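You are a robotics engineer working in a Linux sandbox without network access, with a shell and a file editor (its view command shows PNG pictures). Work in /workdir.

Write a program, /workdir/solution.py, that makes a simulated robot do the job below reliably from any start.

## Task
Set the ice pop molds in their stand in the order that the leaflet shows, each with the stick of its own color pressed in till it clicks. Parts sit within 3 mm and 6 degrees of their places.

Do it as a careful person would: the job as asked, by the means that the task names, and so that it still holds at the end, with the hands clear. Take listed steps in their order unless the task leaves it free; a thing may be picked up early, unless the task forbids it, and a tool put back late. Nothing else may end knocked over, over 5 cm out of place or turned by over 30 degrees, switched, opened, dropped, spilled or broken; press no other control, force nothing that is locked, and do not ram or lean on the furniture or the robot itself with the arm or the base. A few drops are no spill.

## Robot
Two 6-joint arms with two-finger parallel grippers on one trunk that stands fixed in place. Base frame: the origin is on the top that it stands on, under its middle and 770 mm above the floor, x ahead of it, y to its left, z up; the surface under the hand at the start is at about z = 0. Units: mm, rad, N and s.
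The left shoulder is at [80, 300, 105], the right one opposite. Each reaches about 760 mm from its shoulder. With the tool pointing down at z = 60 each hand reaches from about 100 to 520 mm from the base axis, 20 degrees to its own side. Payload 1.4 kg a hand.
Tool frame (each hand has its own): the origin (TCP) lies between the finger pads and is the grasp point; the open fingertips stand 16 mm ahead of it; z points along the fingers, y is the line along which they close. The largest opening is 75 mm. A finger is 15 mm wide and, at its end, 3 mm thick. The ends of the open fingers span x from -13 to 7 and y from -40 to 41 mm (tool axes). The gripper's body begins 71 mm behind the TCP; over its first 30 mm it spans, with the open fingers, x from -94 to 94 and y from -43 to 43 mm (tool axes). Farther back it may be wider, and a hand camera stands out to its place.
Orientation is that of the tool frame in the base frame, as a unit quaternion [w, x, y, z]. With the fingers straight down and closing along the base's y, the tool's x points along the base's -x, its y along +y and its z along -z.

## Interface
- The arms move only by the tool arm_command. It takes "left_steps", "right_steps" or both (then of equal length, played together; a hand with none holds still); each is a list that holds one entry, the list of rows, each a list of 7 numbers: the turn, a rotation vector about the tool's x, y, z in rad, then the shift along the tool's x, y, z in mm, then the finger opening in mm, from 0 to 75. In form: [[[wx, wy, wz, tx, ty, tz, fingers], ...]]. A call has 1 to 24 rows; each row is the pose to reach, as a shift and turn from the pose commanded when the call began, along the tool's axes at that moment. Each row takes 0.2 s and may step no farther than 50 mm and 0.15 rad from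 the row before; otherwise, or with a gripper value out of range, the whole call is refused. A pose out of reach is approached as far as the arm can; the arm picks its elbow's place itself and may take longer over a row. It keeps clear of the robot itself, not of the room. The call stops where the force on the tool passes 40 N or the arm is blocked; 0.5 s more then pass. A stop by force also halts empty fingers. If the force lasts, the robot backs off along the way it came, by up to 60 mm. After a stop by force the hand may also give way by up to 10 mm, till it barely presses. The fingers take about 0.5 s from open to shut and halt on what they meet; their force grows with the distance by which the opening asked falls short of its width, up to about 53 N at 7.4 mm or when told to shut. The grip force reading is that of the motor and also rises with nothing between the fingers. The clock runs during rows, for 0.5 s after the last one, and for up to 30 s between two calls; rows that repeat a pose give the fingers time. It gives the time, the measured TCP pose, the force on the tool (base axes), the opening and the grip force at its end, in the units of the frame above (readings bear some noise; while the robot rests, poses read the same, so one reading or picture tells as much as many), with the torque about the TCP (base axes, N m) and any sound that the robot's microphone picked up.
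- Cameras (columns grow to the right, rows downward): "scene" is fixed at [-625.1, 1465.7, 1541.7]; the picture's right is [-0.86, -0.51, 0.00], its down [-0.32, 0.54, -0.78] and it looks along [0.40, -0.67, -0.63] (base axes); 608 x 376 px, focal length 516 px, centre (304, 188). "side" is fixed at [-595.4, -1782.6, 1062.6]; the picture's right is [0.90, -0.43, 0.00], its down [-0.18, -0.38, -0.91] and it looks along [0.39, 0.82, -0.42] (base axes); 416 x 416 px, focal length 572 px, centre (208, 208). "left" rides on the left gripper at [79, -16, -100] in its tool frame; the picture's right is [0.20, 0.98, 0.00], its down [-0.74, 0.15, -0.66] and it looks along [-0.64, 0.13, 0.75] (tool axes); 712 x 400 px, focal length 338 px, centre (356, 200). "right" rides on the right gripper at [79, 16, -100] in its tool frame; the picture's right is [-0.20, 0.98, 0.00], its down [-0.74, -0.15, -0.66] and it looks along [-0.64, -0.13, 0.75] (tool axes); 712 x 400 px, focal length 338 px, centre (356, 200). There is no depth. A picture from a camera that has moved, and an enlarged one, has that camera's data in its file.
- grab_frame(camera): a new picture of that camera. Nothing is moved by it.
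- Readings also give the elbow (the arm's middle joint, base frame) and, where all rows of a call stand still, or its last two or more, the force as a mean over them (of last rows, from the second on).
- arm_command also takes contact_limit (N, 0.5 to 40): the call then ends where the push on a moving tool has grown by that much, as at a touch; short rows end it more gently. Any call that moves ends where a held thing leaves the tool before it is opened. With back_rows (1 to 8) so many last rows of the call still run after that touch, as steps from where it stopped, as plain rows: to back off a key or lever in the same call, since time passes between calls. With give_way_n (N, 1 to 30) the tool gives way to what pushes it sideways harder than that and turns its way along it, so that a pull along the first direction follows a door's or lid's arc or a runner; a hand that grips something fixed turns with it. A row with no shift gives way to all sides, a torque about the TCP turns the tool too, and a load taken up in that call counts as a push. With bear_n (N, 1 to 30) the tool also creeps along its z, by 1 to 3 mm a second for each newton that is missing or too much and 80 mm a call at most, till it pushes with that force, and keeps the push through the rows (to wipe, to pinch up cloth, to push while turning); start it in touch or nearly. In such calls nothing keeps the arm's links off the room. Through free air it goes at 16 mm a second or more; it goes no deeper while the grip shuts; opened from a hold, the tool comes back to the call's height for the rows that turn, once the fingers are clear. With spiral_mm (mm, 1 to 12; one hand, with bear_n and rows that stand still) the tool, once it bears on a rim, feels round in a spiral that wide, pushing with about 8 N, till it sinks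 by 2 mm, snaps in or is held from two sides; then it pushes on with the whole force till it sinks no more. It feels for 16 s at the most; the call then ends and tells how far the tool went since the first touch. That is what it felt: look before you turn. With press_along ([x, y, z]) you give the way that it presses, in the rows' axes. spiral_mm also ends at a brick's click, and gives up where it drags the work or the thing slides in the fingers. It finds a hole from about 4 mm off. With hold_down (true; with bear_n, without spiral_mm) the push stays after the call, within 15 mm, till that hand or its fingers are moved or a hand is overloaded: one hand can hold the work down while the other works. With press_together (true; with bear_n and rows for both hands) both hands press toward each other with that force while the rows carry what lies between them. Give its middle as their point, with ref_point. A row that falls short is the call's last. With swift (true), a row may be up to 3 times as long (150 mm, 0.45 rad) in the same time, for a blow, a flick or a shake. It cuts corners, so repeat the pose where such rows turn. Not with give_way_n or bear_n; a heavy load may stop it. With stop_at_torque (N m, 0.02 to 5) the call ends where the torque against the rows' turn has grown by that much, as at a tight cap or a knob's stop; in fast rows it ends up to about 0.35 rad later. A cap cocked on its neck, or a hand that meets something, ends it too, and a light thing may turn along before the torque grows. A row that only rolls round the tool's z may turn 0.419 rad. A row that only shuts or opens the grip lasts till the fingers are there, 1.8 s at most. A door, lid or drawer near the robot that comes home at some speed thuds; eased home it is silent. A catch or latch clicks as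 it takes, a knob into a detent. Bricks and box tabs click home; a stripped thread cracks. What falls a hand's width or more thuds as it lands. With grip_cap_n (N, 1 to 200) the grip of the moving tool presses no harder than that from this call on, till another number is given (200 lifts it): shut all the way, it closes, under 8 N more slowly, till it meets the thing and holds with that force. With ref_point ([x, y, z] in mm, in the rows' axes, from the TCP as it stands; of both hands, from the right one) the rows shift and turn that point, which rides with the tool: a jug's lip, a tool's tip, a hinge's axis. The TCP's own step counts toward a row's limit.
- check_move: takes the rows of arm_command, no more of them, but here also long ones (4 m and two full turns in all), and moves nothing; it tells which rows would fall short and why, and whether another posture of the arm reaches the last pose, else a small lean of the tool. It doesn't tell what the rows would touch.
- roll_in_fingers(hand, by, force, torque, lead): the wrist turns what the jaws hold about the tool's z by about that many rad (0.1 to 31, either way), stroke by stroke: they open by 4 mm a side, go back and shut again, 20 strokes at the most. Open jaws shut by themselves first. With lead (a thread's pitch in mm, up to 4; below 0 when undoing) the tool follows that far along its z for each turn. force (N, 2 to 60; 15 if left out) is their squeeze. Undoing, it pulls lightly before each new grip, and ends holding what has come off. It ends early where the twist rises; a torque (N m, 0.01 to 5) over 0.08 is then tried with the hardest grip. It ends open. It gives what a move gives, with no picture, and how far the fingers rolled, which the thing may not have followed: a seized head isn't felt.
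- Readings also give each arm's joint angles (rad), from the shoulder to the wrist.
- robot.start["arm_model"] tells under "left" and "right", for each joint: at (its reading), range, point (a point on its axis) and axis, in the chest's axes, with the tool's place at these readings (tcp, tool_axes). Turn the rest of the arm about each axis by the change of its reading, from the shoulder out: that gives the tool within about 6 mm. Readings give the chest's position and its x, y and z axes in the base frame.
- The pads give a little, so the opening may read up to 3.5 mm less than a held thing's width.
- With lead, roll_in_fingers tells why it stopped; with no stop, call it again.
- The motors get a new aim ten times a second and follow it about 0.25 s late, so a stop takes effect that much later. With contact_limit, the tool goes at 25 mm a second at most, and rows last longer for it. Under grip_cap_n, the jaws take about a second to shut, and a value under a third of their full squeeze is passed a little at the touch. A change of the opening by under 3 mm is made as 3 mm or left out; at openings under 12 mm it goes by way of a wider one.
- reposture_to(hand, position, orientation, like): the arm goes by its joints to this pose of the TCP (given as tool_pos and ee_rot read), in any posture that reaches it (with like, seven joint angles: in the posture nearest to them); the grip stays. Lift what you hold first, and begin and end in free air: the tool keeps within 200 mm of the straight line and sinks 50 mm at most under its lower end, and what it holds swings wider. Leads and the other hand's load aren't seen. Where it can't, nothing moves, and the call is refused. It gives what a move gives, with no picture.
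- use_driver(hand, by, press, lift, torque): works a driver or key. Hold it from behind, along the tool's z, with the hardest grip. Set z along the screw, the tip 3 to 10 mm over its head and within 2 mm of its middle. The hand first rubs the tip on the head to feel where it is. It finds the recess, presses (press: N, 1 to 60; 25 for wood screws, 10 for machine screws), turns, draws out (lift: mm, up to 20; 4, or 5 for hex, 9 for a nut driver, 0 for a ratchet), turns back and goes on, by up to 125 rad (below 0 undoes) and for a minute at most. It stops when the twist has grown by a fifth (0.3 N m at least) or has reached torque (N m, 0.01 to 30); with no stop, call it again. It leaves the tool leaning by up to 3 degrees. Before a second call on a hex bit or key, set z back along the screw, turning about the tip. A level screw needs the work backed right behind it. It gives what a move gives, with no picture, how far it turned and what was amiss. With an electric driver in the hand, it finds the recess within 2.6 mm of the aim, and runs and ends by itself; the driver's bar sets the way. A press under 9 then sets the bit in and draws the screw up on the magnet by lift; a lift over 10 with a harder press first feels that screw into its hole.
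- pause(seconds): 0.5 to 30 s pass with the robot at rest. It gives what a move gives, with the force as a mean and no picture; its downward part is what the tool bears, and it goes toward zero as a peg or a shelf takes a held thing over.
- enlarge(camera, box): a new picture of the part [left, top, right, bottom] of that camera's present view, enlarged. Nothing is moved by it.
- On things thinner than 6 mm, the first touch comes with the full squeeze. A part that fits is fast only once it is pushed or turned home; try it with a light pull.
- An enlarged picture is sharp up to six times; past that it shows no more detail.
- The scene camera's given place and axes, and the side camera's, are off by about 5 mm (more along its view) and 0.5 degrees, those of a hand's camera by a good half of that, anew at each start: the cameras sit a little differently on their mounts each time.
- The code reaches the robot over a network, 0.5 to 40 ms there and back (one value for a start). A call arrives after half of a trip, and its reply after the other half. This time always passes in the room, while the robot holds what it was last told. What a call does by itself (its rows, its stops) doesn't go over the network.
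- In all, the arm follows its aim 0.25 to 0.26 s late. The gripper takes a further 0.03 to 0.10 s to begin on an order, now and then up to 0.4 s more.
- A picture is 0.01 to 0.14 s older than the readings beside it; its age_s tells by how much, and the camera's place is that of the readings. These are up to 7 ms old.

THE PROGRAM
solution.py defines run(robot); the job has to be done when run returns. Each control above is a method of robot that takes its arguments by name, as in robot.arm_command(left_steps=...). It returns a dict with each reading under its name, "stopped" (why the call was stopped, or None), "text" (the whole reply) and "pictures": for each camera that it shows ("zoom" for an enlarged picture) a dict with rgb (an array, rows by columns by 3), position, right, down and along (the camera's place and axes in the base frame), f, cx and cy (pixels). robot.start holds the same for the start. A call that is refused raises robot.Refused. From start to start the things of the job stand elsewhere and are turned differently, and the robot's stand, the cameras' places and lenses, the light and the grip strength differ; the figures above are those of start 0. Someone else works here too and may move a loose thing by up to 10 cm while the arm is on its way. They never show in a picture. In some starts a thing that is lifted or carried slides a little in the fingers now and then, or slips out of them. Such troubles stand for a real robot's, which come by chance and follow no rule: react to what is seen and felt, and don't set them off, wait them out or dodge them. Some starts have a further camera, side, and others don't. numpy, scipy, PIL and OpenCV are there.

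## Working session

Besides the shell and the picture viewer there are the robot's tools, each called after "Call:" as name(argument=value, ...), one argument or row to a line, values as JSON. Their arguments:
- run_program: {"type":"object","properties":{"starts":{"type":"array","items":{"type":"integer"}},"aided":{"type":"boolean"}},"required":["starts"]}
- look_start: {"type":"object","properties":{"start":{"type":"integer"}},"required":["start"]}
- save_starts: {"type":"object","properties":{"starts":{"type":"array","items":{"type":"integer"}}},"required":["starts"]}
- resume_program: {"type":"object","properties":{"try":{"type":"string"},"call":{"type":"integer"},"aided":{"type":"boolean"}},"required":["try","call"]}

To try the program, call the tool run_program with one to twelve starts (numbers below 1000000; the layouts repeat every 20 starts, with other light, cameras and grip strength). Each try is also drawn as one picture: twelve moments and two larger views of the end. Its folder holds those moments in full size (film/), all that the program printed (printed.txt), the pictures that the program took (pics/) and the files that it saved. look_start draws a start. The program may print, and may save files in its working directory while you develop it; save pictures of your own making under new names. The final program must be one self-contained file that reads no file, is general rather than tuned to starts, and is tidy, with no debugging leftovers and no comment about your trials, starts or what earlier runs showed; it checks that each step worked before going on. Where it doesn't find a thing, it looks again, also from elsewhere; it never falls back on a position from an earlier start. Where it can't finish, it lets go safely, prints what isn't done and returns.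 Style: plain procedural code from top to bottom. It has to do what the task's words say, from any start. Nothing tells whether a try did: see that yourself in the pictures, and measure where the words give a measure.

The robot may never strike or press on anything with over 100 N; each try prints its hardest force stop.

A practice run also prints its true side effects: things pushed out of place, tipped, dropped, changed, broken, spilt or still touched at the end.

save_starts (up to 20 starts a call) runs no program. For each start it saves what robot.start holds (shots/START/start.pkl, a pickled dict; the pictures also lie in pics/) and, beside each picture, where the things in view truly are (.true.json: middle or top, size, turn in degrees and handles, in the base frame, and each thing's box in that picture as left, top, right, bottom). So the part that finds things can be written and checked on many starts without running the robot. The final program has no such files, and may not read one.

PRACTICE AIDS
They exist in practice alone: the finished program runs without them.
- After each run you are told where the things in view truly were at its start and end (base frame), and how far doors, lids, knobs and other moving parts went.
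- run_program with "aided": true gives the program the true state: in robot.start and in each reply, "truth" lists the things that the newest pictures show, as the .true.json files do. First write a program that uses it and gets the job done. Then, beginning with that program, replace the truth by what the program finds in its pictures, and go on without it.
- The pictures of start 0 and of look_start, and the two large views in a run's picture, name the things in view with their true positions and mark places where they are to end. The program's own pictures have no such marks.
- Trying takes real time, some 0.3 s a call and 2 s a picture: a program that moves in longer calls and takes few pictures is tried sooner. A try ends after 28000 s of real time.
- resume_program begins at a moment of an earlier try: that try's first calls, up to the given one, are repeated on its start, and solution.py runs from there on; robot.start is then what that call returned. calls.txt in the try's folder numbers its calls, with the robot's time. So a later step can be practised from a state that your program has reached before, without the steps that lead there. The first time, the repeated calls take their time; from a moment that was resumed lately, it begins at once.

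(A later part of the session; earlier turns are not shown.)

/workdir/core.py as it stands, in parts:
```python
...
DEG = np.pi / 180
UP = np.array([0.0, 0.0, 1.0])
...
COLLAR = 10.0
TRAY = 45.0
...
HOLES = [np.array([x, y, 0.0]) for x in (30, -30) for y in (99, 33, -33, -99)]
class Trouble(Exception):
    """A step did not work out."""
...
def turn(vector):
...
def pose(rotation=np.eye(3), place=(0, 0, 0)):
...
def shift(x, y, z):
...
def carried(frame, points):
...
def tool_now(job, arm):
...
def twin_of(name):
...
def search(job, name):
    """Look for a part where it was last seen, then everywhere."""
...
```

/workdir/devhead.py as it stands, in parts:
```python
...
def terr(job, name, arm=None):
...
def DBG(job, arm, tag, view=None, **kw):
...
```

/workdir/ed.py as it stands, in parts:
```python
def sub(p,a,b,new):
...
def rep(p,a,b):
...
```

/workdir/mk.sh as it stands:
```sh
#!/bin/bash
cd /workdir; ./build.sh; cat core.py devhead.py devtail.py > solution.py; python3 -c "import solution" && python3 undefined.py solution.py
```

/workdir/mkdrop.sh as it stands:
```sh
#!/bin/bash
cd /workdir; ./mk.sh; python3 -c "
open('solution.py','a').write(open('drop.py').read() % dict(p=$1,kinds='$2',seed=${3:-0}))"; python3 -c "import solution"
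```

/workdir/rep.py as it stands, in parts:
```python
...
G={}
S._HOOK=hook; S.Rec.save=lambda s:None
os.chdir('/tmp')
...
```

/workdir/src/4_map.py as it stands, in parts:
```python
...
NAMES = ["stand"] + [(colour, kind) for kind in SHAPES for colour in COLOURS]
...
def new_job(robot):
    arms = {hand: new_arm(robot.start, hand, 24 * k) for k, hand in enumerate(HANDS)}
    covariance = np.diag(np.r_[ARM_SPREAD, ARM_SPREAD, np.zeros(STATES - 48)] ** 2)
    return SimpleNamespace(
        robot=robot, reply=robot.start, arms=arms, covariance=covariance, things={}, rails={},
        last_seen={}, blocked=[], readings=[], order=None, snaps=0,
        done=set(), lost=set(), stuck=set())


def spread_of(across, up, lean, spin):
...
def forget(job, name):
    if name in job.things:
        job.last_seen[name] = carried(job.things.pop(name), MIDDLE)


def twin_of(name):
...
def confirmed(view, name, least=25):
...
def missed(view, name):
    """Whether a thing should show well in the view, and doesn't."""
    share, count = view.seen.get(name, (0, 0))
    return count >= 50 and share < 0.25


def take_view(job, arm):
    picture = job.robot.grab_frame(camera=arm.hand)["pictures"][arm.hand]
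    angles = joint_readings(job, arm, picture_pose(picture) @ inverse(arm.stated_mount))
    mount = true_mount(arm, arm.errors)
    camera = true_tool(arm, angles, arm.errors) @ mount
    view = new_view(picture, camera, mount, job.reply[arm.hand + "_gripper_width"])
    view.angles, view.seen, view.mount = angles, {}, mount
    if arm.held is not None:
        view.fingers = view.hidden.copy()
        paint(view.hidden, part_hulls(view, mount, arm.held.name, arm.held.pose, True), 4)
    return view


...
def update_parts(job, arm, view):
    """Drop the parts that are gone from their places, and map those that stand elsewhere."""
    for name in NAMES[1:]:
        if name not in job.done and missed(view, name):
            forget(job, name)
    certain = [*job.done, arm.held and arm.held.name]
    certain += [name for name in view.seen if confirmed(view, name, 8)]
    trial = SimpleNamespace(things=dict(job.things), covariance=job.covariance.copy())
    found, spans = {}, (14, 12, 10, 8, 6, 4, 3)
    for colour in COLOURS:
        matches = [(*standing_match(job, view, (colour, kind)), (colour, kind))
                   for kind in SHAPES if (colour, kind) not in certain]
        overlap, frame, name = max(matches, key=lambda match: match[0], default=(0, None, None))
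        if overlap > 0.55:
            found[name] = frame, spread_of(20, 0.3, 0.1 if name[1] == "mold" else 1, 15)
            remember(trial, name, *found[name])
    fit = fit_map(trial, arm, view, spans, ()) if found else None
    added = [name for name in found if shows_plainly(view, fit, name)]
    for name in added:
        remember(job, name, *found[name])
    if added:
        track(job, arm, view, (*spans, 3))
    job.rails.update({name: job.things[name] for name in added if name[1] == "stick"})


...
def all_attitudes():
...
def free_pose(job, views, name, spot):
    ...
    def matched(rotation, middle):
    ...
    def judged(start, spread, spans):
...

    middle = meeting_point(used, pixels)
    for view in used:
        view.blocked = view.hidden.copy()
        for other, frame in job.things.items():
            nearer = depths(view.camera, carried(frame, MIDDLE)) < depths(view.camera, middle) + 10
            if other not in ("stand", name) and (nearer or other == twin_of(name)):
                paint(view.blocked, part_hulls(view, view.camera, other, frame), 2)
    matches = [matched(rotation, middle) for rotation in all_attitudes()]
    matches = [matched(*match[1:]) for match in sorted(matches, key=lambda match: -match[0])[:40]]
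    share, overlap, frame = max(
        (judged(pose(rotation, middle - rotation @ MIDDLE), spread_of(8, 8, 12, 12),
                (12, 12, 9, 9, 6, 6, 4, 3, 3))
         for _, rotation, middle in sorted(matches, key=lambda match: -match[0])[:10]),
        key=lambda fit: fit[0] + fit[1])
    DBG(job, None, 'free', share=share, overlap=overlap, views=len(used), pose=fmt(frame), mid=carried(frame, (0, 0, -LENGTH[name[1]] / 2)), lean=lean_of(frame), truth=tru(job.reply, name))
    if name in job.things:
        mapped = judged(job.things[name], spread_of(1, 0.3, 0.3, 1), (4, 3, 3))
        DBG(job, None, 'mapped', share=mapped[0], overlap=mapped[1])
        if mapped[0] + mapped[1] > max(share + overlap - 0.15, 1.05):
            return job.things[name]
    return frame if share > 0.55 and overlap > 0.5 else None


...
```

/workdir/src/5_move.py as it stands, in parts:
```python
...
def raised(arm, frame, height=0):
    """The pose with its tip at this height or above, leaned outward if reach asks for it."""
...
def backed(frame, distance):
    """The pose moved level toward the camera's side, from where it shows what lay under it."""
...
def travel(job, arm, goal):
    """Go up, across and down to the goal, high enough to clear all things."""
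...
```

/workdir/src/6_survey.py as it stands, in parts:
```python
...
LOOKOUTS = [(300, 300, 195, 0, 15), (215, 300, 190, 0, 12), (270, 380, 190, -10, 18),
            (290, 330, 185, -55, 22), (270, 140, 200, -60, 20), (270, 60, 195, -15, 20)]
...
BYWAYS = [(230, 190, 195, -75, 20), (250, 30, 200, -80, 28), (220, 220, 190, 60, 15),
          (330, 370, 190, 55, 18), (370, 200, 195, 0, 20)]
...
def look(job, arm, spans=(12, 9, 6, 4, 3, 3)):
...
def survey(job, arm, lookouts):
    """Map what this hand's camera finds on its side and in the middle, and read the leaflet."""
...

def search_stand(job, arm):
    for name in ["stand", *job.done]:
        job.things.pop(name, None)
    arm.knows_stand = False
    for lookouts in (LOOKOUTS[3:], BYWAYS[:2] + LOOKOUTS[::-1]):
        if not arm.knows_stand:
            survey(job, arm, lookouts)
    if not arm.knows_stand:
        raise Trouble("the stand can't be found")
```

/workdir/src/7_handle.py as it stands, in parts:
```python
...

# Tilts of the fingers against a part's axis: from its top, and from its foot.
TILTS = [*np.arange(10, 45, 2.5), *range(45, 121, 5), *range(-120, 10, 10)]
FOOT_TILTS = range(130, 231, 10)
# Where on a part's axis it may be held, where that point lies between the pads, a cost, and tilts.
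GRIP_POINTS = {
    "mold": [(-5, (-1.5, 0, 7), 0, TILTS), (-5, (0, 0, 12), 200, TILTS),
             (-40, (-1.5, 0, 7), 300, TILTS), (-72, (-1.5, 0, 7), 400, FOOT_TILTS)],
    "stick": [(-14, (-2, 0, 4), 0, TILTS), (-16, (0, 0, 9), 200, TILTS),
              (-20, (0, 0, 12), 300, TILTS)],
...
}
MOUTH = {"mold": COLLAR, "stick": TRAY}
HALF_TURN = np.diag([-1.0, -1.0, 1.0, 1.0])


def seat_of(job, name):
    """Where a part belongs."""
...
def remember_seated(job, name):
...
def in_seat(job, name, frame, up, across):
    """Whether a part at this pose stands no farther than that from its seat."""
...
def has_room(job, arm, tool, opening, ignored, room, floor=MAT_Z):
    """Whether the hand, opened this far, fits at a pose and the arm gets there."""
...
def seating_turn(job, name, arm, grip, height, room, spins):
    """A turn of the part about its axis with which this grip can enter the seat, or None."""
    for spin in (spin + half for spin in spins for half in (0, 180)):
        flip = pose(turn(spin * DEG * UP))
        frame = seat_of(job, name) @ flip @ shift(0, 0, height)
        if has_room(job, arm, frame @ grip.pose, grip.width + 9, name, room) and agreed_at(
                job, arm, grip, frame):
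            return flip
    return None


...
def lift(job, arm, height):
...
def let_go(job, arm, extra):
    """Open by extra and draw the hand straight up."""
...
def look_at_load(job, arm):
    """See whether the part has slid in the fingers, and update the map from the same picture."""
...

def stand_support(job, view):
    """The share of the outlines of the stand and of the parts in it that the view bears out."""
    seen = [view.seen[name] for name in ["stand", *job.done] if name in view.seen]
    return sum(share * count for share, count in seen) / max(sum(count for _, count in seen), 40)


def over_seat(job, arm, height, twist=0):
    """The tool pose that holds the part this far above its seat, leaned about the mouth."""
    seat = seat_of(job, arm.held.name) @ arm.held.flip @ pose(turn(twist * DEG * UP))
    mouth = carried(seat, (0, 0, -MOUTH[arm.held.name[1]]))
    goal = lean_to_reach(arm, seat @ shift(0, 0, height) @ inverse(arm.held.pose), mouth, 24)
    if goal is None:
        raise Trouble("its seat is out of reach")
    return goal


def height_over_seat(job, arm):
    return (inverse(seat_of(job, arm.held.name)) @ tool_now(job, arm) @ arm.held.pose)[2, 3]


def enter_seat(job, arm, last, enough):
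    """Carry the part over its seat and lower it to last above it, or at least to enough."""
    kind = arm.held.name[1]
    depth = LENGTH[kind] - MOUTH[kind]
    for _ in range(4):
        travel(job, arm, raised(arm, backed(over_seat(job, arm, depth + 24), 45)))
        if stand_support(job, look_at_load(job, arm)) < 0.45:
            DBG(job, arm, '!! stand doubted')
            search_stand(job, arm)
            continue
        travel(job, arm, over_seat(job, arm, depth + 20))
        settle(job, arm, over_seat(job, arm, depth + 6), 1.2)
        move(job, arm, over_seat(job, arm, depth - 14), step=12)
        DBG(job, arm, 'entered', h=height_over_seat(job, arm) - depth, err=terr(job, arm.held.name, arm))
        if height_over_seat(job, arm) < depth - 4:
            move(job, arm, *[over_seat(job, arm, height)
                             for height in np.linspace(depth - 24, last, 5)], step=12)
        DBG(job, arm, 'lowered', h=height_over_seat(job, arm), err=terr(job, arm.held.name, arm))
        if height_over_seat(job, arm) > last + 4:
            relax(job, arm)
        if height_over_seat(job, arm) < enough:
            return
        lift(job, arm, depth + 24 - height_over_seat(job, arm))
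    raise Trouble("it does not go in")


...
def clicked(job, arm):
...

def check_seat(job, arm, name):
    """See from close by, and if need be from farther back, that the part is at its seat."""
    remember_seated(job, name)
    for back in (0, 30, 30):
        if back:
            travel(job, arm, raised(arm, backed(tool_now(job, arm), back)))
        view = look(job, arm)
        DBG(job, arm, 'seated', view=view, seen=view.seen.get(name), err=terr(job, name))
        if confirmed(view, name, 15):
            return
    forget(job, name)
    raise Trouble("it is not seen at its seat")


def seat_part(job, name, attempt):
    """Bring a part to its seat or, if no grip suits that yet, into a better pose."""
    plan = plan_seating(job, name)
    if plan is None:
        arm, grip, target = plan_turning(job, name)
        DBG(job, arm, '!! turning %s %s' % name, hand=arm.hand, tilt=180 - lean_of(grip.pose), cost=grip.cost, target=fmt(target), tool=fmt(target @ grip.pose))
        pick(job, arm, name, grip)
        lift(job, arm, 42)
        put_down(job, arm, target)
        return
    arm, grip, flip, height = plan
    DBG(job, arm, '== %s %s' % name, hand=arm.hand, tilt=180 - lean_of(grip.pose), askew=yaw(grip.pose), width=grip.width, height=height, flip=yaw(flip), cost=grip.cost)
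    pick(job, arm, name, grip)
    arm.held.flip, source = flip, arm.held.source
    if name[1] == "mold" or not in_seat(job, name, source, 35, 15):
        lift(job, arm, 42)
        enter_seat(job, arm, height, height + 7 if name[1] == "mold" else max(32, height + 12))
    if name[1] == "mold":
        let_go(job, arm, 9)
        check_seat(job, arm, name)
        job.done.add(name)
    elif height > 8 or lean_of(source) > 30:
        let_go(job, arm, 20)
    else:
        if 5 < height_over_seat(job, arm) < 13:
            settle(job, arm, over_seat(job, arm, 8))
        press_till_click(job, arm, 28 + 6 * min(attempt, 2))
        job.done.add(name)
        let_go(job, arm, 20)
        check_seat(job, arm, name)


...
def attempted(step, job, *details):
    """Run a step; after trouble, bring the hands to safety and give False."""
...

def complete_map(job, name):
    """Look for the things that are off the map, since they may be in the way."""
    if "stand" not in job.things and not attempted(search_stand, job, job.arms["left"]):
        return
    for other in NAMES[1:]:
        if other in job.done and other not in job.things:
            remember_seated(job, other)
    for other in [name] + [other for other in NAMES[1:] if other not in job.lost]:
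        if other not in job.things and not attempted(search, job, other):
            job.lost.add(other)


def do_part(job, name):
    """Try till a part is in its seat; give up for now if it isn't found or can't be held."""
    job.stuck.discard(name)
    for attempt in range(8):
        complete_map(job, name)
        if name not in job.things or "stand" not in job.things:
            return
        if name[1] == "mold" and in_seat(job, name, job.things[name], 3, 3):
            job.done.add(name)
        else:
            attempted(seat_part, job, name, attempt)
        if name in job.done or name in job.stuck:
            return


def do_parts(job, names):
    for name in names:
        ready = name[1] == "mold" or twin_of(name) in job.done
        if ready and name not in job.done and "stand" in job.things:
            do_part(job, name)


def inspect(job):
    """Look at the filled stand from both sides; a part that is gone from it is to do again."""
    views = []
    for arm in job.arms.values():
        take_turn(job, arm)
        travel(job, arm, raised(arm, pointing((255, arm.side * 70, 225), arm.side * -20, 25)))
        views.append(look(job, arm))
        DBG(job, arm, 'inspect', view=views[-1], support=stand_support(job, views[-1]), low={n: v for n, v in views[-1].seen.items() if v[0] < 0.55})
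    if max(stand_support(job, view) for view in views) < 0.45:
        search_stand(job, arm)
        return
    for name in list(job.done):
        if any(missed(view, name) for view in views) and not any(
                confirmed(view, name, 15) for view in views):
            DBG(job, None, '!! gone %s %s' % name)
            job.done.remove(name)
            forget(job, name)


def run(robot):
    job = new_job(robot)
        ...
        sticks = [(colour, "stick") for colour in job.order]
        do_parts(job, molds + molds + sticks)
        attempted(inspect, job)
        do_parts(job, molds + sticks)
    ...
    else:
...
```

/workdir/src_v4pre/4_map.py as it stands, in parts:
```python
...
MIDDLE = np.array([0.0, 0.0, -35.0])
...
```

View /workdir/runs/034_start43/film.png

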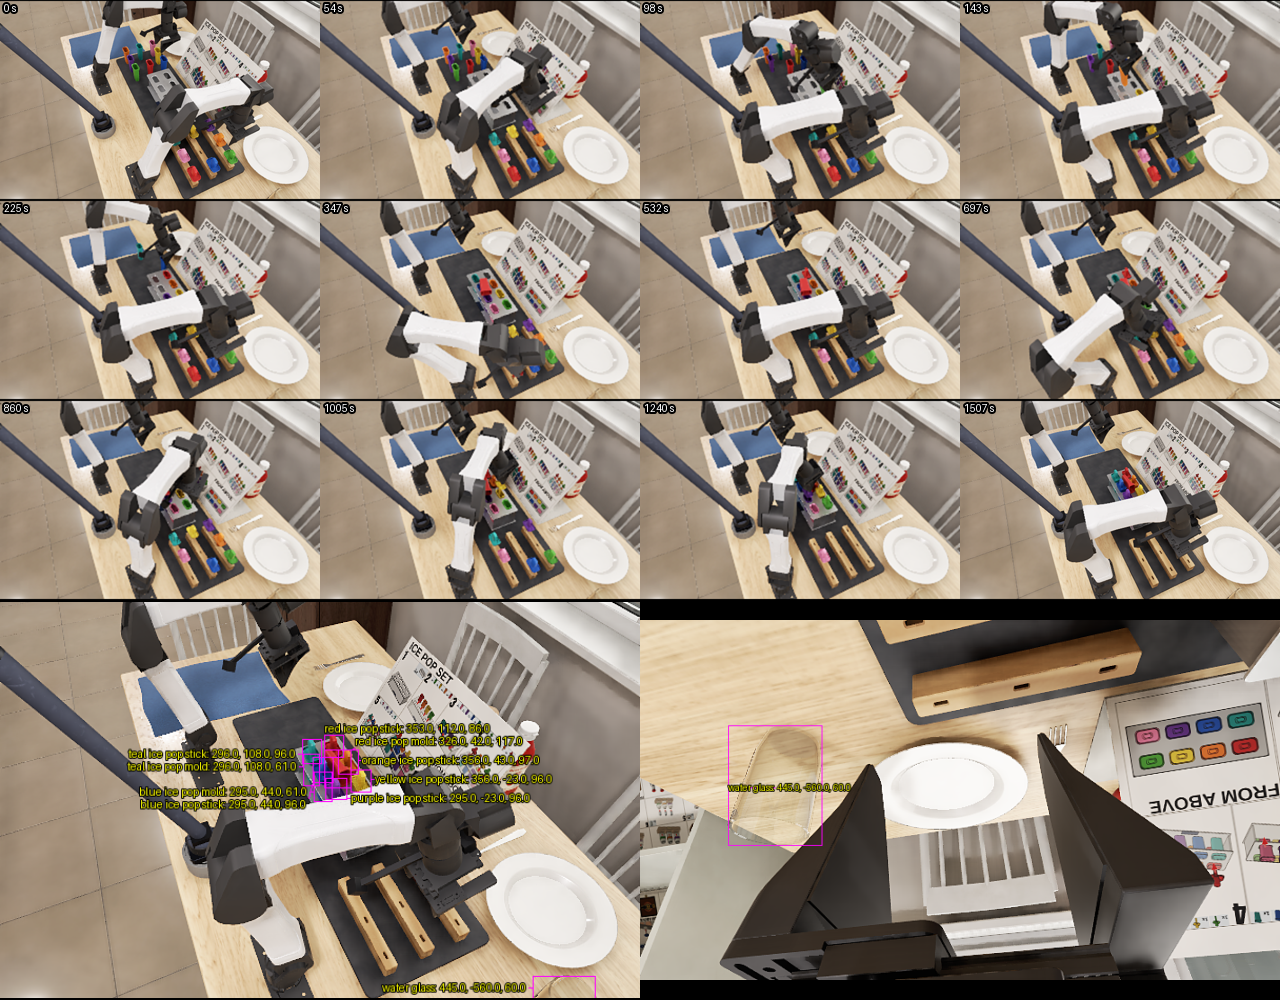

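```bash
cd /workdir && awk '$1>=120 && $1<=330' runs/034_start43/dbg.txt | grep -n -E 'red|!!|held|inhand' | cut -c1-230 | tail -32; python3 calls.py 034_start43 250 262 | cut -c1-250
```

```text
23:180 t212 held tight=0.98 best=1.08 change=[0. 0. 0. 0. 0. 0.]
24:180 t212 inhand err=None stand=0.88/184 mold=None support=0.89
25:183 t216 entered h=-14.31 err=None
26:184 t217 lowered h=7.26 err=None
31:200 t234 held tight=0.98 best=1.08 change=[0. 0. 0. 0. 0. 0.]
32:200 t234 inhand err=None stand=0.87/130 mold=None support=0.92
33:204 t238 entered h=-12.47 err=None
34:205 t239 lowered h=8.22 err=None
39:219 t255 held tight=1.00 best=1.10 change=[0. 0. 0. 0. 0. 0.]
40:219 t255 inhand err=None stand=0.63/87 mold=None support=0.84
41:222 t258 entered h=-13.66 err=None
42:223 t259 lowered h=8.03 err=None
44:229 t266 == red stick hand=right tilt=37.50 askew=15.00 width=21.78 height=8 flip=0.00 cost=24.50
47:238 t278 held tight=0.94 best=1.04 change=[0. 0. 0. 0. 0. 0.]
48:238 t278 inhand err=None stand=0.31/74 mold=0.73/15 support=0.60
49:241 t282 entered h=-15.57 err=None
50:242 t283 lowered h=33.15 err=None
51:246 t287 held tight=0.69 best=0.79 change=[0. 0. 0. 0. 0. 0.]
52:246 t287 inhand err=None stand=0.14/29 mold=None support=0.52
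53:253 t293 entered h=-11.00 err=None
54:254 t294 lowered h=32.62 err=None
55:258 t298 held tight=0.70 best=0.80 change=[0. 0. 0. 0. 0. 0.]
56:258 t298 inhand err=None stand=0.00/23 mold=None support=0.28
57:258 t298 !! stand doubted 
58:259 t303 !! seat_part (('red', 'stick'),): the hand was stopped on its way stop=None truth=None
67:285 t337 == red stick hand=right tilt=37.50 askew=15.00 width=21.78 height=8 flip=0.00 cost=24.50
70:294 t352 held tight=0.98 best=1.08 change=[0. 0. 0. 0. 0. 0.]
71:294 t352 inhand err=None stand=0.43/75 mold=0.00/15 support=0.60
72:297 t356 entered h=-14.87 err=None
73:298 t358 lowered h=3.74 err=None
94:325 t387 press 34 0 h0=0 h=-6.91 F=[-2.9, -5.0, -1.9] heard=None stop=stopped in row 9 (right hand): the arm was blocked; the commanded pose is now the measured one truth=None
95:325 t387 !! seat_part (('red', 'stick'),): it does not click stop=stopped in row 9 (right hand): the arm was blocked; the commanded pose truth=None
250 t 290.2 r 1 [-0.0, -0.0, 0.0, -3.5, -0.4, -1.4, 0.0] -> [361.6, 81.9, 190.7] F [3.6, 5.1, 2.4] w 21.2   
251 t 290.9 r 1 [0.0, -0.0, 0.0, -3.4, -1.5, -3.3, 0.0] -> [362.7, 80.5, 196.5] F [3.7, 4.7, 3.0] w 21.2   
252 t 291.7 r 1 [0.0, 0.0, -0.0, 0.3, 0.2, 1.2, 0.0] -> [364.3, 80.1, 195.9] F [3.6, 7.4, 3.6] w 21.2   
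253 t 292.6 r 2 [0.0, 0.0, -0.0, 10.6, 3.1, 16.6, 0.0] -> [365.4, 81.8, 179.1] F [-2.5, -3.7, -2.1] w 21.2   
254 t 294.4 r 6 [-0.0, 0.0, -0.0, 23.8, 3.4, 34.6, 0.0] -> [362.6, 83.0, 160.5] F [-0.3, 0.9, 6.0] w 21.2   
255 t 295.4 r 2 [-0.0, -0.0, 0.0, -11.4, -0.8, -20.6, 0.0] -> [361.1, 83.2, 160.8] F [1.1, 3.2, 0.7] w 21.2   
256 t 296.7 r 4 [-0.0, -0.0, 0.0, -27.9, -2.7, -43.0, 0.0] -> [361.2, 80.9, 211.9] F [-2.9, -4.4, -2.6] w 21.2   
257 t 298.1 r 4 [0.0, -0.0, 0.0, 38.1, -5.0, -26.7, 0.0] -> [334.8, 66.3, 215.7] F [1.4, -2.3, -2.7] w 21.2   
258 grab_frame {'camera': 'right'}
259 t 303.1 r 22 [-0.4, 0.3, -0.6, 124.3, -387.7, -57.9, 0.0] -> [261.3, -333.3, 218.1] F [0.4, 1.6, -1.6] w 21.2   OUT
260 t 306.2 r 12 [0.2, -0.1, 0.7, 58.9, 13.2, 61.0, 0.0] -> [239.5, -348.8, 138.1] F [0.6, -1.1, 1.7] w 21.2   
261 t 306.9 r 1 [0.0, -0.0, -0.0, 1.7, -1.2, 2.9, 0.0] -> [239.4, -350.1, 134.2] F [0.2, 0.0, 1.4] w 21.2   
262 t 308.2 r 4 [0.0, 0.0, 0.0, 20.4, -3.1, 31.5, 0.0] -> [239.8, -347.5, 98.9] F [0.2, -0.9, 1.0] w 21.2   
```

```bash
cd /workdir && STOP=275 N=6 python3 rep.py 034_start43 'held|seated|check|survey|close' | tail -3
```

```text
(no output)
```

View /workdir/v/a.png

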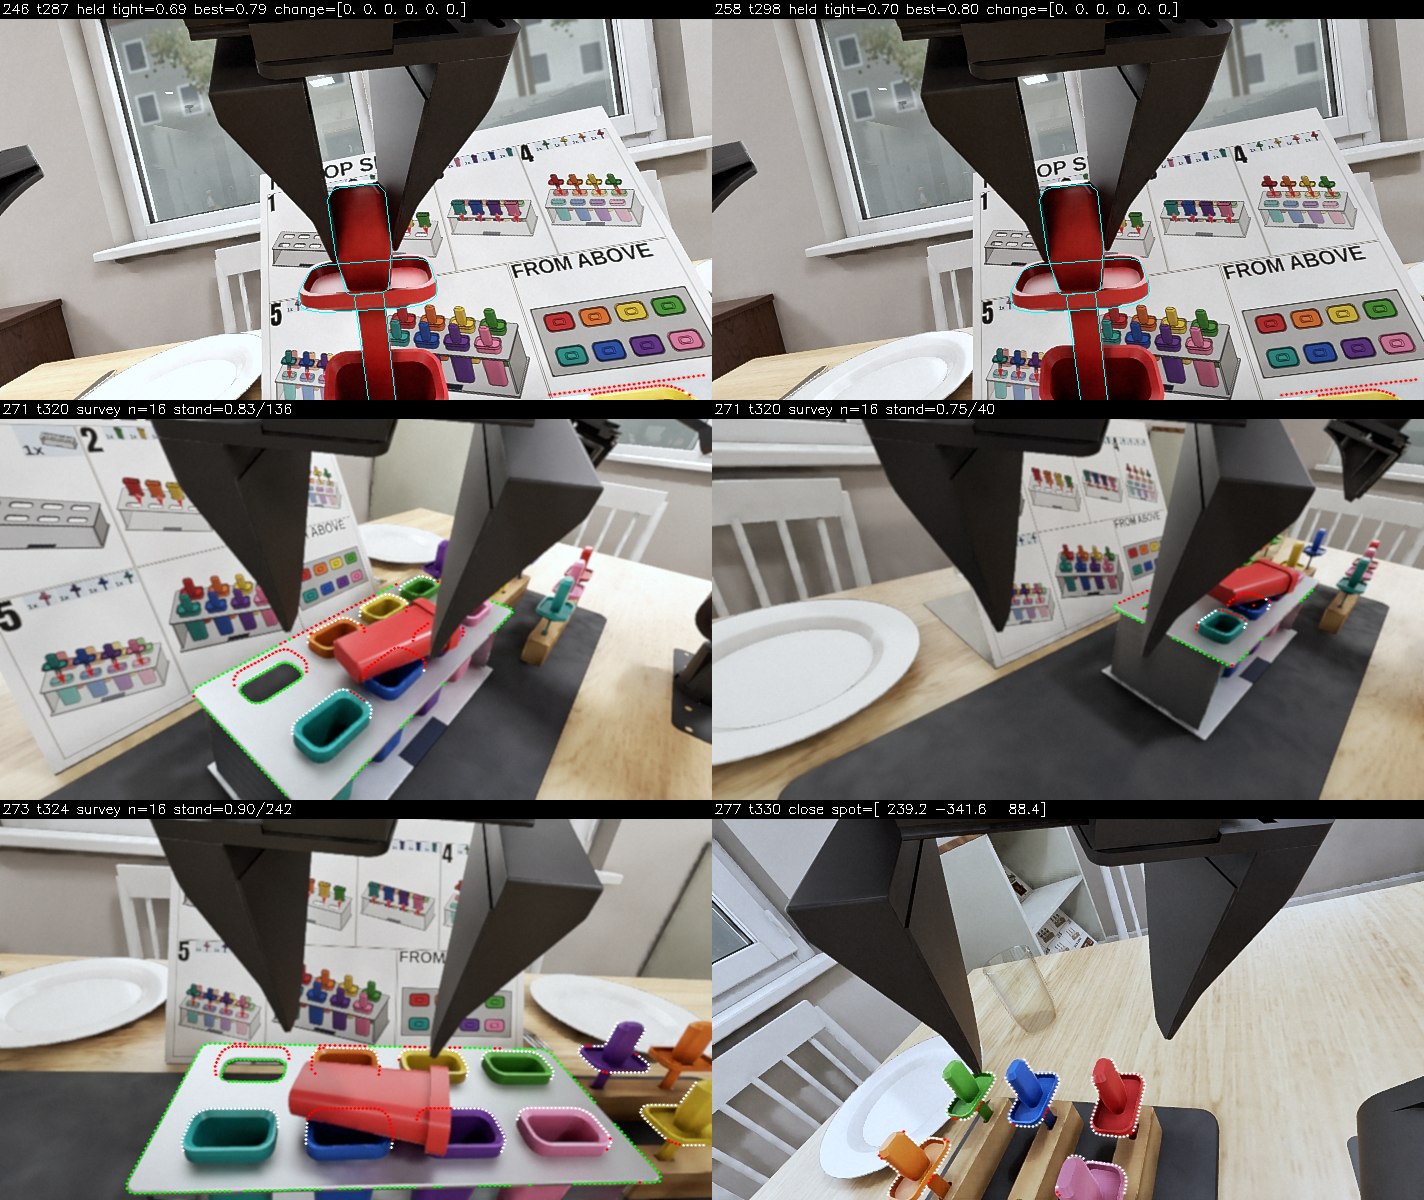

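```bash
cd /workdir && cat > stat1.py <<'EOF'
import re,glob,collections
H=[];E=[];M=[];MH=[]
for f in sorted(glob.glob('runs/02[6-9]*/dbg.txt')+glob.glob('runs/03*/dbg.txt')):
    kind=None
    for l in open(f):
        m=re.search(r'== (\w+) (\w+)',l)
        if m: kind=m[2]; col=m[1]
        m=re.search(r'lowered h=([-\d.]+)',l)
        if m: (H if kind=='stick' else MH).append(round(float(m[1])))
        m=re.search(r'entered h=([-\d.]+)',l)
        if m and kind=='stick': E.append(round(float(m[1])))
        m=re.search(r'inhand .*mold=(\S+) support=(\S+)',l)
        if m and kind=='stick': M.append((m[1],col,m[2]))
print('stick lowered',sorted(collections.Counter(H).items())); print('mold lowered',sorted(collections.Counter(MH).items())); print('entered',sorted(collections.Counter(E).items()))
print('none',collections.Counter(c for m,c,s in M if m=='None')); print(sorted(m for m,c,s in M if m!='None')[:25], len(M)); print(sorted(s for m,c,s in M)[:12])
EOF
python3 stat1.py
cat > stat2.py <<'EOF'
# share/count of done parts in every tracked view
import sys,os,runpy,pickle
run=sys.argv[1]
src=open('/workdir/rep.py').read().replace("S._HOOK=hook;","""
ST=[]
_t=S.track
def tr(job,arm,view,*a):
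    _t(job,arm,view,*a)
    for n in job.done:
        if n in view.seen: ST.append((len(job.robot.log),n,S.twin_of(n) in job.done,round(view.seen[n][0],2),view.seen[n][1],arm.held and arm.held.name))
S.track=tr
S._HOOK=hook;""")
sys.argv=['rep.py',run]; exec(src)
print(run,len(ST),[(c,n[0][:3]+n[1][0],int(t),float(s),k,h and h[0][:3]) for c,n,t,s,k,h in ST if s<0.3 and k>=15][:22])
EOF
for s in 40 41 42 53 54 43; do (STOP=460 python3 stat2.py 034_start$s > /tmp/s$s.txt 2>&1 &) ; done; sleep 200; cat /tmp/s4?.txt /tmp/s5?.txt; nproc
```

```text
stick lowered [(1, 1), (2, 4), (3, 4), (4, 11), (5, 10), (6, 4), (7, 7), (8, 7), (9, 4), (10, 4), (13, 1), (14, 2), (15, 2), (17, 1), (18, 1), (21, 2), (22, 5), (24, 4), (25, 2), (26, 16), (27, 22), (28, 13), (29, 6), (30, 1), (31, 5), (32, 1), (33, 2)]
mold lowered [(5, 2), (6, 6), (7, 12), (8, 48), (9, 51), (10, 28), (11, 6), (12, 2), (83, 1)]
entered [(-19, 1), (-18, 10), (-17, 22), (-16, 16), (-15, 23), (-14, 35), (-13, 16), (-12, 11), (-11, 5), (-10, 1), (-9, 2)]
none Counter({'red': 3})
['0.00/15', '0.00/15', '0.33/24', '0.36/22', '0.36/25', '0.38/21', '0.39/23', '0.43/21', '0.50/22', '0.50/22', '0.50/22', '0.50/22', '0.52/21', '0.52/23', '0.52/23', '0.53/19', '0.53/19', '0.55/20', '0.55/22', '0.57/23', '0.57/23', '0.57/23', '0.57/23', '0.58/24', '0.59/22'] 113
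['0.03', '0.28', '0.52', '0.53', '0.55', '0.57', '0.60', '0.60', '0.62', '0.62', '0.62', '0.66']
DIVERGED at 69 grab_frame arm_command
/workdir/runs/034_start53 1 []
2
```

```bash
sleep 120; cat /tmp/s4?.txt /tmp/s5?.txt; ps aux | grep stat2 | wc -l
```

```text
/workdir/runs/034_start40 143 [(183, 'redm', 0, 0.2, 15, None)]
/workdir/runs/034_start41 189 [(141, 'redm', 0, 0.2, 30, None), (203, 'grem', 0, 0.22, 23, None)]
/workdir/runs/034_start42 163 [(174, 'redm', 0, 0.29, 17, None)]
/workdir/runs/034_start43 223 [(271, 'blum', 0, 0.04, 23, None), (271, 'redm', 0, 0.0, 26, None), (271, 'blum', 0, 0.2, 15, None), (273, 'blum', 0, 0.22, 37, None), (273, 'redm', 0, 0.0, 26, None), (294, 'redm', 0, 0.0, 15, 'red'), (336, 'blum', 0, 0.2, 30, None), (336, 'redm', 0, 0.0, 26, None), (339, 'blum', 0, 0.1, 29, None), (339, 'redm', 0, 0.17, 24, None), (343, 'redm', 0, 0.0, 16, None), (345, 'blum', 0, 0.0, 20, None), (345, 'redm', 0, 0.0, 15, None), (403, 'redm', 0, 0.23, 22, None), (406, 'blum', 0, 0.2, 30, None), (406, 'redm', 0, 0.12, 25, None), (409, 'blum', 0, 0.11, 28, None), (409, 'redm', 0, 0.08, 24, None), (413, 'blum', 0, 0.03, 32, None), (413, 'redm', 0, 0.04, 26, None), (419, 'blum', 0, 0.22, 23, None), (423, 'redm', 0, 0.0, 27, None)]
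DIVERGED at 69 grab_frame arm_command
/workdir/runs/034_start53 1 []
/workdir/runs/034_start54 190 []
1
```

```bash
cd /workdir && python3 - <<'EOF'
from ed import *
M='src/4_map.py'; V='src/5_move.py'; S='src/6_survey.py'; H='src/7_handle.py'
rep(M,'''    return count >= 50 and share < 0.25
''','''    return (count >= 50 and share < 0.25) or (count >= 20 and share < 0.1)
''')
rep(M,'''        job.last_seen[name] = carried(job.things.pop(name), MIDDLE)
''','''        job.last_seen[name] = carried(job.things.pop(name), MIDDLE)
    job.done.discard(name)
''')
rep(M,'''        if name not in job.done and missed(view, name):
            forget(job, name)''','''        if (name[0], "stick") not in job.done and missed(view, name):
            forget(job, name)''')
rep(M,'''        last_seen={}, blocked=[], readings=[], order=None, snaps=0,''','''        last_seen={}, blocked=[], readings=[], order=None, snaps=0, stand_moved=False,''')
rep(M,'''    matches = [matched(rotation, middle) for rotation in all_attitudes()]
''','''    tight = spread_of(1, 0.3, 0.3, 1), (4, 3, 3)
    for hole in HOLES if name[1] == "mold" else ():
        frame = job.things["stand"] @ shift(*(hole + COLLAR * UP))
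        DBG(job, None, 'hole', share=judged(frame, *tight)[0]) if np.linalg.norm((frame[:3, 3] - middle)[:2]) < 45 else 0
        if judged(frame, *tight)[0] > 0.55:
            return frame
    matches = [matched(rotation, middle) for rotation in all_attitudes()]
''')
rep(M,"mapped = judged(job.things[name], spread_of(1, 0.3, 0.3, 1), (4, 3, 3))","mapped = judged(job.things[name], *tight)")
sub(S,'def search_stand(job, arm):',None,'''def search_stand(job):
    for name in ["stand", *job.done]:
        job.things.pop(name, None)
    for arm, lookouts in product(job.arms.values(), (LOOKOUTS[3:], BYWAYS[:2] + LOOKOUTS[::-1])):
        if "stand" not in job.things:
            arm.knows_stand = False
            survey(job, arm, lookouts)
    if "stand" not in job.things:
        raise Trouble("the stand can't be found")
    job.stand_moved = False
''')
rep(H,'''"mold": [(-5, (-1.5, 0, 7), 0, TILTS), (-5, (0, 0, 12), 200, TILTS),
             (-40, (-1.5, 0, 7), 300, TILTS), (-72, (-1.5, 0, 7), 400, FOOT_TILTS)],''',
'''"mold": [(-5, (-1.5, 0, 7), 0, TILTS), (-5, (0, 0, 12), 200, TILTS),
             (-40, (-1.5, 0, 7), 300, TILTS), (-3, (0, 0, 12), 350, range(-20, 41, 10)),
             (-72, (-1.5, 0, 7), 400, range(130, 231, 10))],''')
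rep(H,'''# Tilts of the fingers against a part's axis: from its top, and from its foot.
''','''# Tilts of the fingers against a part's axis.
''')
rep(H,'''FOOT_TILTS = range(130, 231, 10)
''','')
rep(H,'''MOUTH = {"mold": COLLAR, "stick": TRAY}
''','''MOUTH = {"mold": COLLAR, "stick": TRAY}
INSIDE = 46  # A stick this near its seat sticks in its mold, and would lift it.
''')
rep(H,'''    for spin in (spin + half for spin in spins for half in (0, 180)):
        flip = pose(turn(spin * DEG * UP))
        frame = seat_of(job, name) @ flip @ shift(0, 0, height)
        if has_room(''','''    inside = in_seat(job, name, job.things[name], INSIDE, 15)
    for spin in (spin + half for spin in spins for half in (0, 180)):
        flip = pose(turn(spin * DEG * UP))
        frame = seat_of(job, name) @ flip @ shift(0, 0, height)
        if inside and frame[:3, 0] @ job.things[name][:3, 0] < 0:
            continue
        if has_room(''')
sub(H,'def stand_support(job, view):','def over_seat','''def stand_support(job, view):
    """The share of the outlines of the stand and of the parts in it that the view bears out."""
    seen = [(0.5, 20)] + [view.seen[name] for name in ["stand", *job.done] if name in view.seen]
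    return sum(share * count for share, count in seen) / sum(count for _, count in seen)


def check_stand(job, arm, view):
    """Make sure that the stand, and the mold that a stick is to enter, are where they were."""
    mold = arm.held.name[0], "mold"
    share, count = view.seen.get(mold, (0, 0))
    if stand_support(job, view) < 0.35:
        job.stand_moved = True
        raise Trouble("the stand is not where it was")
    if count > 12 and share < 0.1:
        forget(job, mold)
        raise Trouble("its mold is gone")


''')
rep(H,'''        if stand_support(job, look_at_load(job, arm)) < 0.45:
            DBG(job, arm, '!! stand doubted')
            search_stand(job, arm)
            continue
''','''        check_stand(job, arm, look_at_load(job, arm))
''')
rep(H,'''    if name[1] == "mold" or not in_seat(job, name, source, 35, 15):
        lift(job, arm, 42)
        enter_seat(job, arm, height, height + 7 if name[1] == "mold" else max(32, height + 12))''',
'''    if name[1] == "mold" or not in_seat(job, name, source, INSIDE, 15):
        lift(job, arm, 42)
        enter_seat(job, arm, height, height + 7 if name[1] == "mold" else INSIDE)''')
# a clicked stick stays done even if the picture doesn't bear it out
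sub(H,'def check_seat(job, arm, name):','def seat_part','''def seen_seated(job, arm, name):
    """Look from close by, and if need be from farther back, whether the part is at its seat."""
    remember_seated(job, name)
    for back in (0, 30, 30):
        if back:
            travel(job, arm, raised(arm, backed(tool_now(job, arm), back)))
        view = look(job, arm)
        DBG(job, arm, 'seated', view=view, seen=view.seen.get(name), err=terr(job, name))
        if confirmed(view, name, 15):
            return True
    return False


''')
rep(H,'''        let_go(job, arm, 9)
        check_seat(job, arm, name)
        job.done.add(name)''','''        let_go(job, arm, 9)
        if not seen_seated(job, arm, name):
            forget(job, name)
            raise Trouble("it is not seen at its seat")
        job.done.add(name)''')
rep(H,'''        job.done.add(name)
        let_go(job, arm, 20)
        check_seat(job, arm, name)''','''        job.done.add(name)
        remember_seated(job, name)
        let_go(job, arm, 20)
        look(job, arm)''')
sub(H,'def complete_map(job, name):','def inspect(job)','''def complete_map(job, name):
    """Look for the things that are off the map, since they may be in the way."""
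    if job.stand_moved and not attempted(search_stand, job):
        return
    for other in [name] + [other for other in NAMES[1:] if other not in job.lost]:
        if other not in job.things and not attempted(search, job, other):
            job.lost.add(other)


def is_due(job, name):
    return name not in job.done and (name[1] == "mold" or twin_of(name) in job.done)


def do_part(job, name):
    """Try till a part is in its seat; give up for now if it isn't found or can't be held."""
    job.stuck.discard(name)
    for attempt in range(8):
        if is_due(job, name) and name not in job.stuck:
            complete_map(job, name)
        if job.stand_moved or name not in job.things or name in job.stuck or not is_due(job, name):
            return
        if name[1] == "mold" and in_seat(job, name, job.things[name], 3, 3):
            remember_seated(job, name)
            job.done.add(name)
        else:
            attempted(seat_part, job, name, attempt)


def do_parts(job, names):
    """Seat the parts in this order, and leave out those that fail."""
    failed = set()
    for _ in range(2 * len(names)):
        due = [name for name in names if is_due(job, name) and name not in failed]
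        if due and "stand" in job.things:
            do_part(job, due[0])
            if is_due(job, due[0]):
                failed.add(due[0])


''')
rep(H,'''    if max(stand_support(job, view) for view in views) < 0.45:
        search_stand(job, arm)
        return''','''    if max(stand_support(job, view) for view in views) < 0.35:
        job.stand_moved = True
        search_stand(job)
        return''')
rep(H,'''            job.done.remove(name)
''','')
rep(H,'''        do_parts(job, molds + molds + sticks)
''','''        do_parts(job, molds)
        do_parts(job, molds + sticks)
''')
EOF
./mk.sh; grep -n "forget(" src/*.py; grep -h inspect runs/034*/dbg.txt | cut -c1-330
```

```text
src/4_map.py:43:def forget(job, name):
src/4_map.py:220:            forget(job, name)
src/7_handle.py:182:        forget(job, name)
src/7_handle.py:200:        forget(job, name)
src/7_handle.py:206:    forget(job, name)
src/7_handle.py:276:        forget(job, mold)
src/7_handle.py:390:            forget(job, name)
src/7_handle.py:515:            forget(job, name)
498 t585 inspect support=0.82 low={}
501 t591 inspect support=0.82 low={}
458 t546 inspect support=0.69 low={}
461 t552 inspect support=0.73 low={}
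476 t557 inspect support=0.87 low={}
479 t563 inspect support=0.83 low={}
1064 t1293 inspect support=0.76 low={('red', 'mold'): (np.float64(0.125), 24)}
1067 t1299 inspect support=0.77 low={('orange', 'stick'): (np.float64(0.39285714285714285), 28), ('red', 'mold'): (np.float64(0.35), 20)}
433 t509 inspect support=0.88 low={}
436 t515 inspect support=0.84 low={}
457 t562 inspect support=0.87 low={}
460 t568 inspect support=0.86 low={}
```

```bash
cd /workdir && python3 - <<'EOF'
from ed import *
M='src/4_map.py'; V='src/5_move.py'; S='src/6_survey.py'; H='src/7_handle.py'
sub(H,'def stand_support(job, view):','def over_seat','''def check_stand(job, arm, view):
    """Make sure that the stand, and the mold that a stick is to enter, are where they were."""
    mold = arm.held.name[0], "mold"
    share, count = view.seen.get(mold, (0, 0))
    if stand_missed(job, view):
        job.stand_moved = True
        raise Trouble("the stand is not where it was")
    if count > 12 and share < 0.1:
        forget(job, mold)
        raise Trouble("its mold is gone")


''')
rep(M,'''def take_view(job, arm):''','''def stand_support(job, view):
    seen = [(0.5, 60)] + [view.seen[name] for name in ["stand", *job.done] if name in view.seen]
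    return sum(share * count for share, count in seen) / sum(count for _, count in seen)


def stand_missed(job, view):
    """Whether the view speaks against the outlines of the stand and of the parts in it."""
    return stand_support(job, view) < 0.33


def take_view(job, arm):''')
rep(M,'''    for name in NAMES[1:]:
        if (name[0], "stick") not in job.done and missed(view, name):
            forget(job, name)''','''    job.stand_moved |= stand_missed(job, view)
    for name in NAMES[1:]:
        settled = name in job.done and (job.stand_moved or twin_of(name) in job.done)
        if not settled and missed(view, name):
            forget(job, name)''')
rep(M,'done=set(), lost=set(), stuck=set())','done=set(), clicked=set(), lost=set(), stuck=set())')
sub(H,'def seen_seated(job, arm, name):','def seat_part','''def check_seat(job, arm, name):
    """See from close by, and if need be from farther back, that the part is at its seat."""
    remember_seated(job, name)
    for back in (0, 30, 30):
        if back:
            travel(job, arm, raised(arm, backed(tool_now(job, arm), back)))
        view = look(job, arm)
        DBG(job, arm, 'seated', view=view, seen=view.seen.get(name), err=terr(job, name))
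        if confirmed(view, name, 15):
            job.done.add(name)
            return
    forget(job, name)
    raise Trouble("it is not seen at its seat")


''')
rep(H,'''        if not seen_seated(job, arm, name):
            forget(job, name)
            raise Trouble("it is not seen at its seat")
        job.done.add(name)''','''        check_seat(job, arm, name)''')
rep(H,'''        job.done.add(name)
        remember_seated(job, name)
        let_go(job, arm, 20)
        look(job, arm)''','''        job.clicked.add(name)
        let_go(job, arm, 20)
        check_seat(job, arm, name)''')
rep(H,'''        if name[1] == "mold" and in_seat(job, name, job.things[name], 3, 3):''','''        if (name[1] == "mold" or name in job.clicked) and in_seat(job, name, job.things[name], 4, 4):''')
rep(H,'''    if max(stand_support(job, view) for view in views) < 0.35:
        job.stand_moved = True
        search_stand(job)''','''    if all(stand_missed(job, view) for view in views):
        search_stand(job)''')
rep(S,'''def search_stand(job):
''','''def search_stand(job):
    job.stand_moved = True
''')
EOF
./mk.sh
cat > stat3.py <<'EOF'
import sys,os
run=sys.argv[1]
src=open('/workdir/rep.py').read().replace("S._HOOK=hook;","""
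ST=[];MS=[]
_t=S.track
def tr(job,arm,view,*a):
    _t(job,arm,view,*a)
    seen=[(0.5,60)]+[view.seen[n] for n in ['stand',*job.done] if n in view.seen]
    ST.append((round(float(sum(s*c for s,c in seen)/sum(c for s,c in seen)),2),len(job.robot.log)))
    MS.extend((len(job.robot.log),n,round(float(s),2),c) for n,(s,c) in view.seen.items() if n!='stand' and s<0.2 and c>=20)
S.track=tr
S._HOOK=hook;""")
sys.argv=['rep.py',run]; exec(src)
print(run,len(ST),sorted(ST)[:6],MS)
EOF
export OMP_NUM_THREADS=1 OPENBLAS_NUM_THREADS=1; time (python3 stat3.py 034_start41 & python3 stat3.py 034_start54; wait)
```

```text
All molds stand in the leaflet's order, and every stick has clicked.
/workdir/runs/034_start54 88 [(0.5, 53), (0.5, 55), (0.5, 73), (0.5, 111), (0.5, 113), (0.5, 172)] []
All molds stand in the leaflet's order, and every stick has clicked.
/workdir/runs/034_start41 88 [(0.5, 52), (0.5, 54), (0.5, 76), (0.5, 112), (0.5, 114), (0.5, 185)] []
real	0m30.975s
user	1m0.919s
sys	0m0.216s
```

```bash
cd /workdir && cp -r src src_v4 && ./mkdrop.sh 0.3 "mold stick" 0 && python3 undefined.py solution.py
```

```text
(no output)
```

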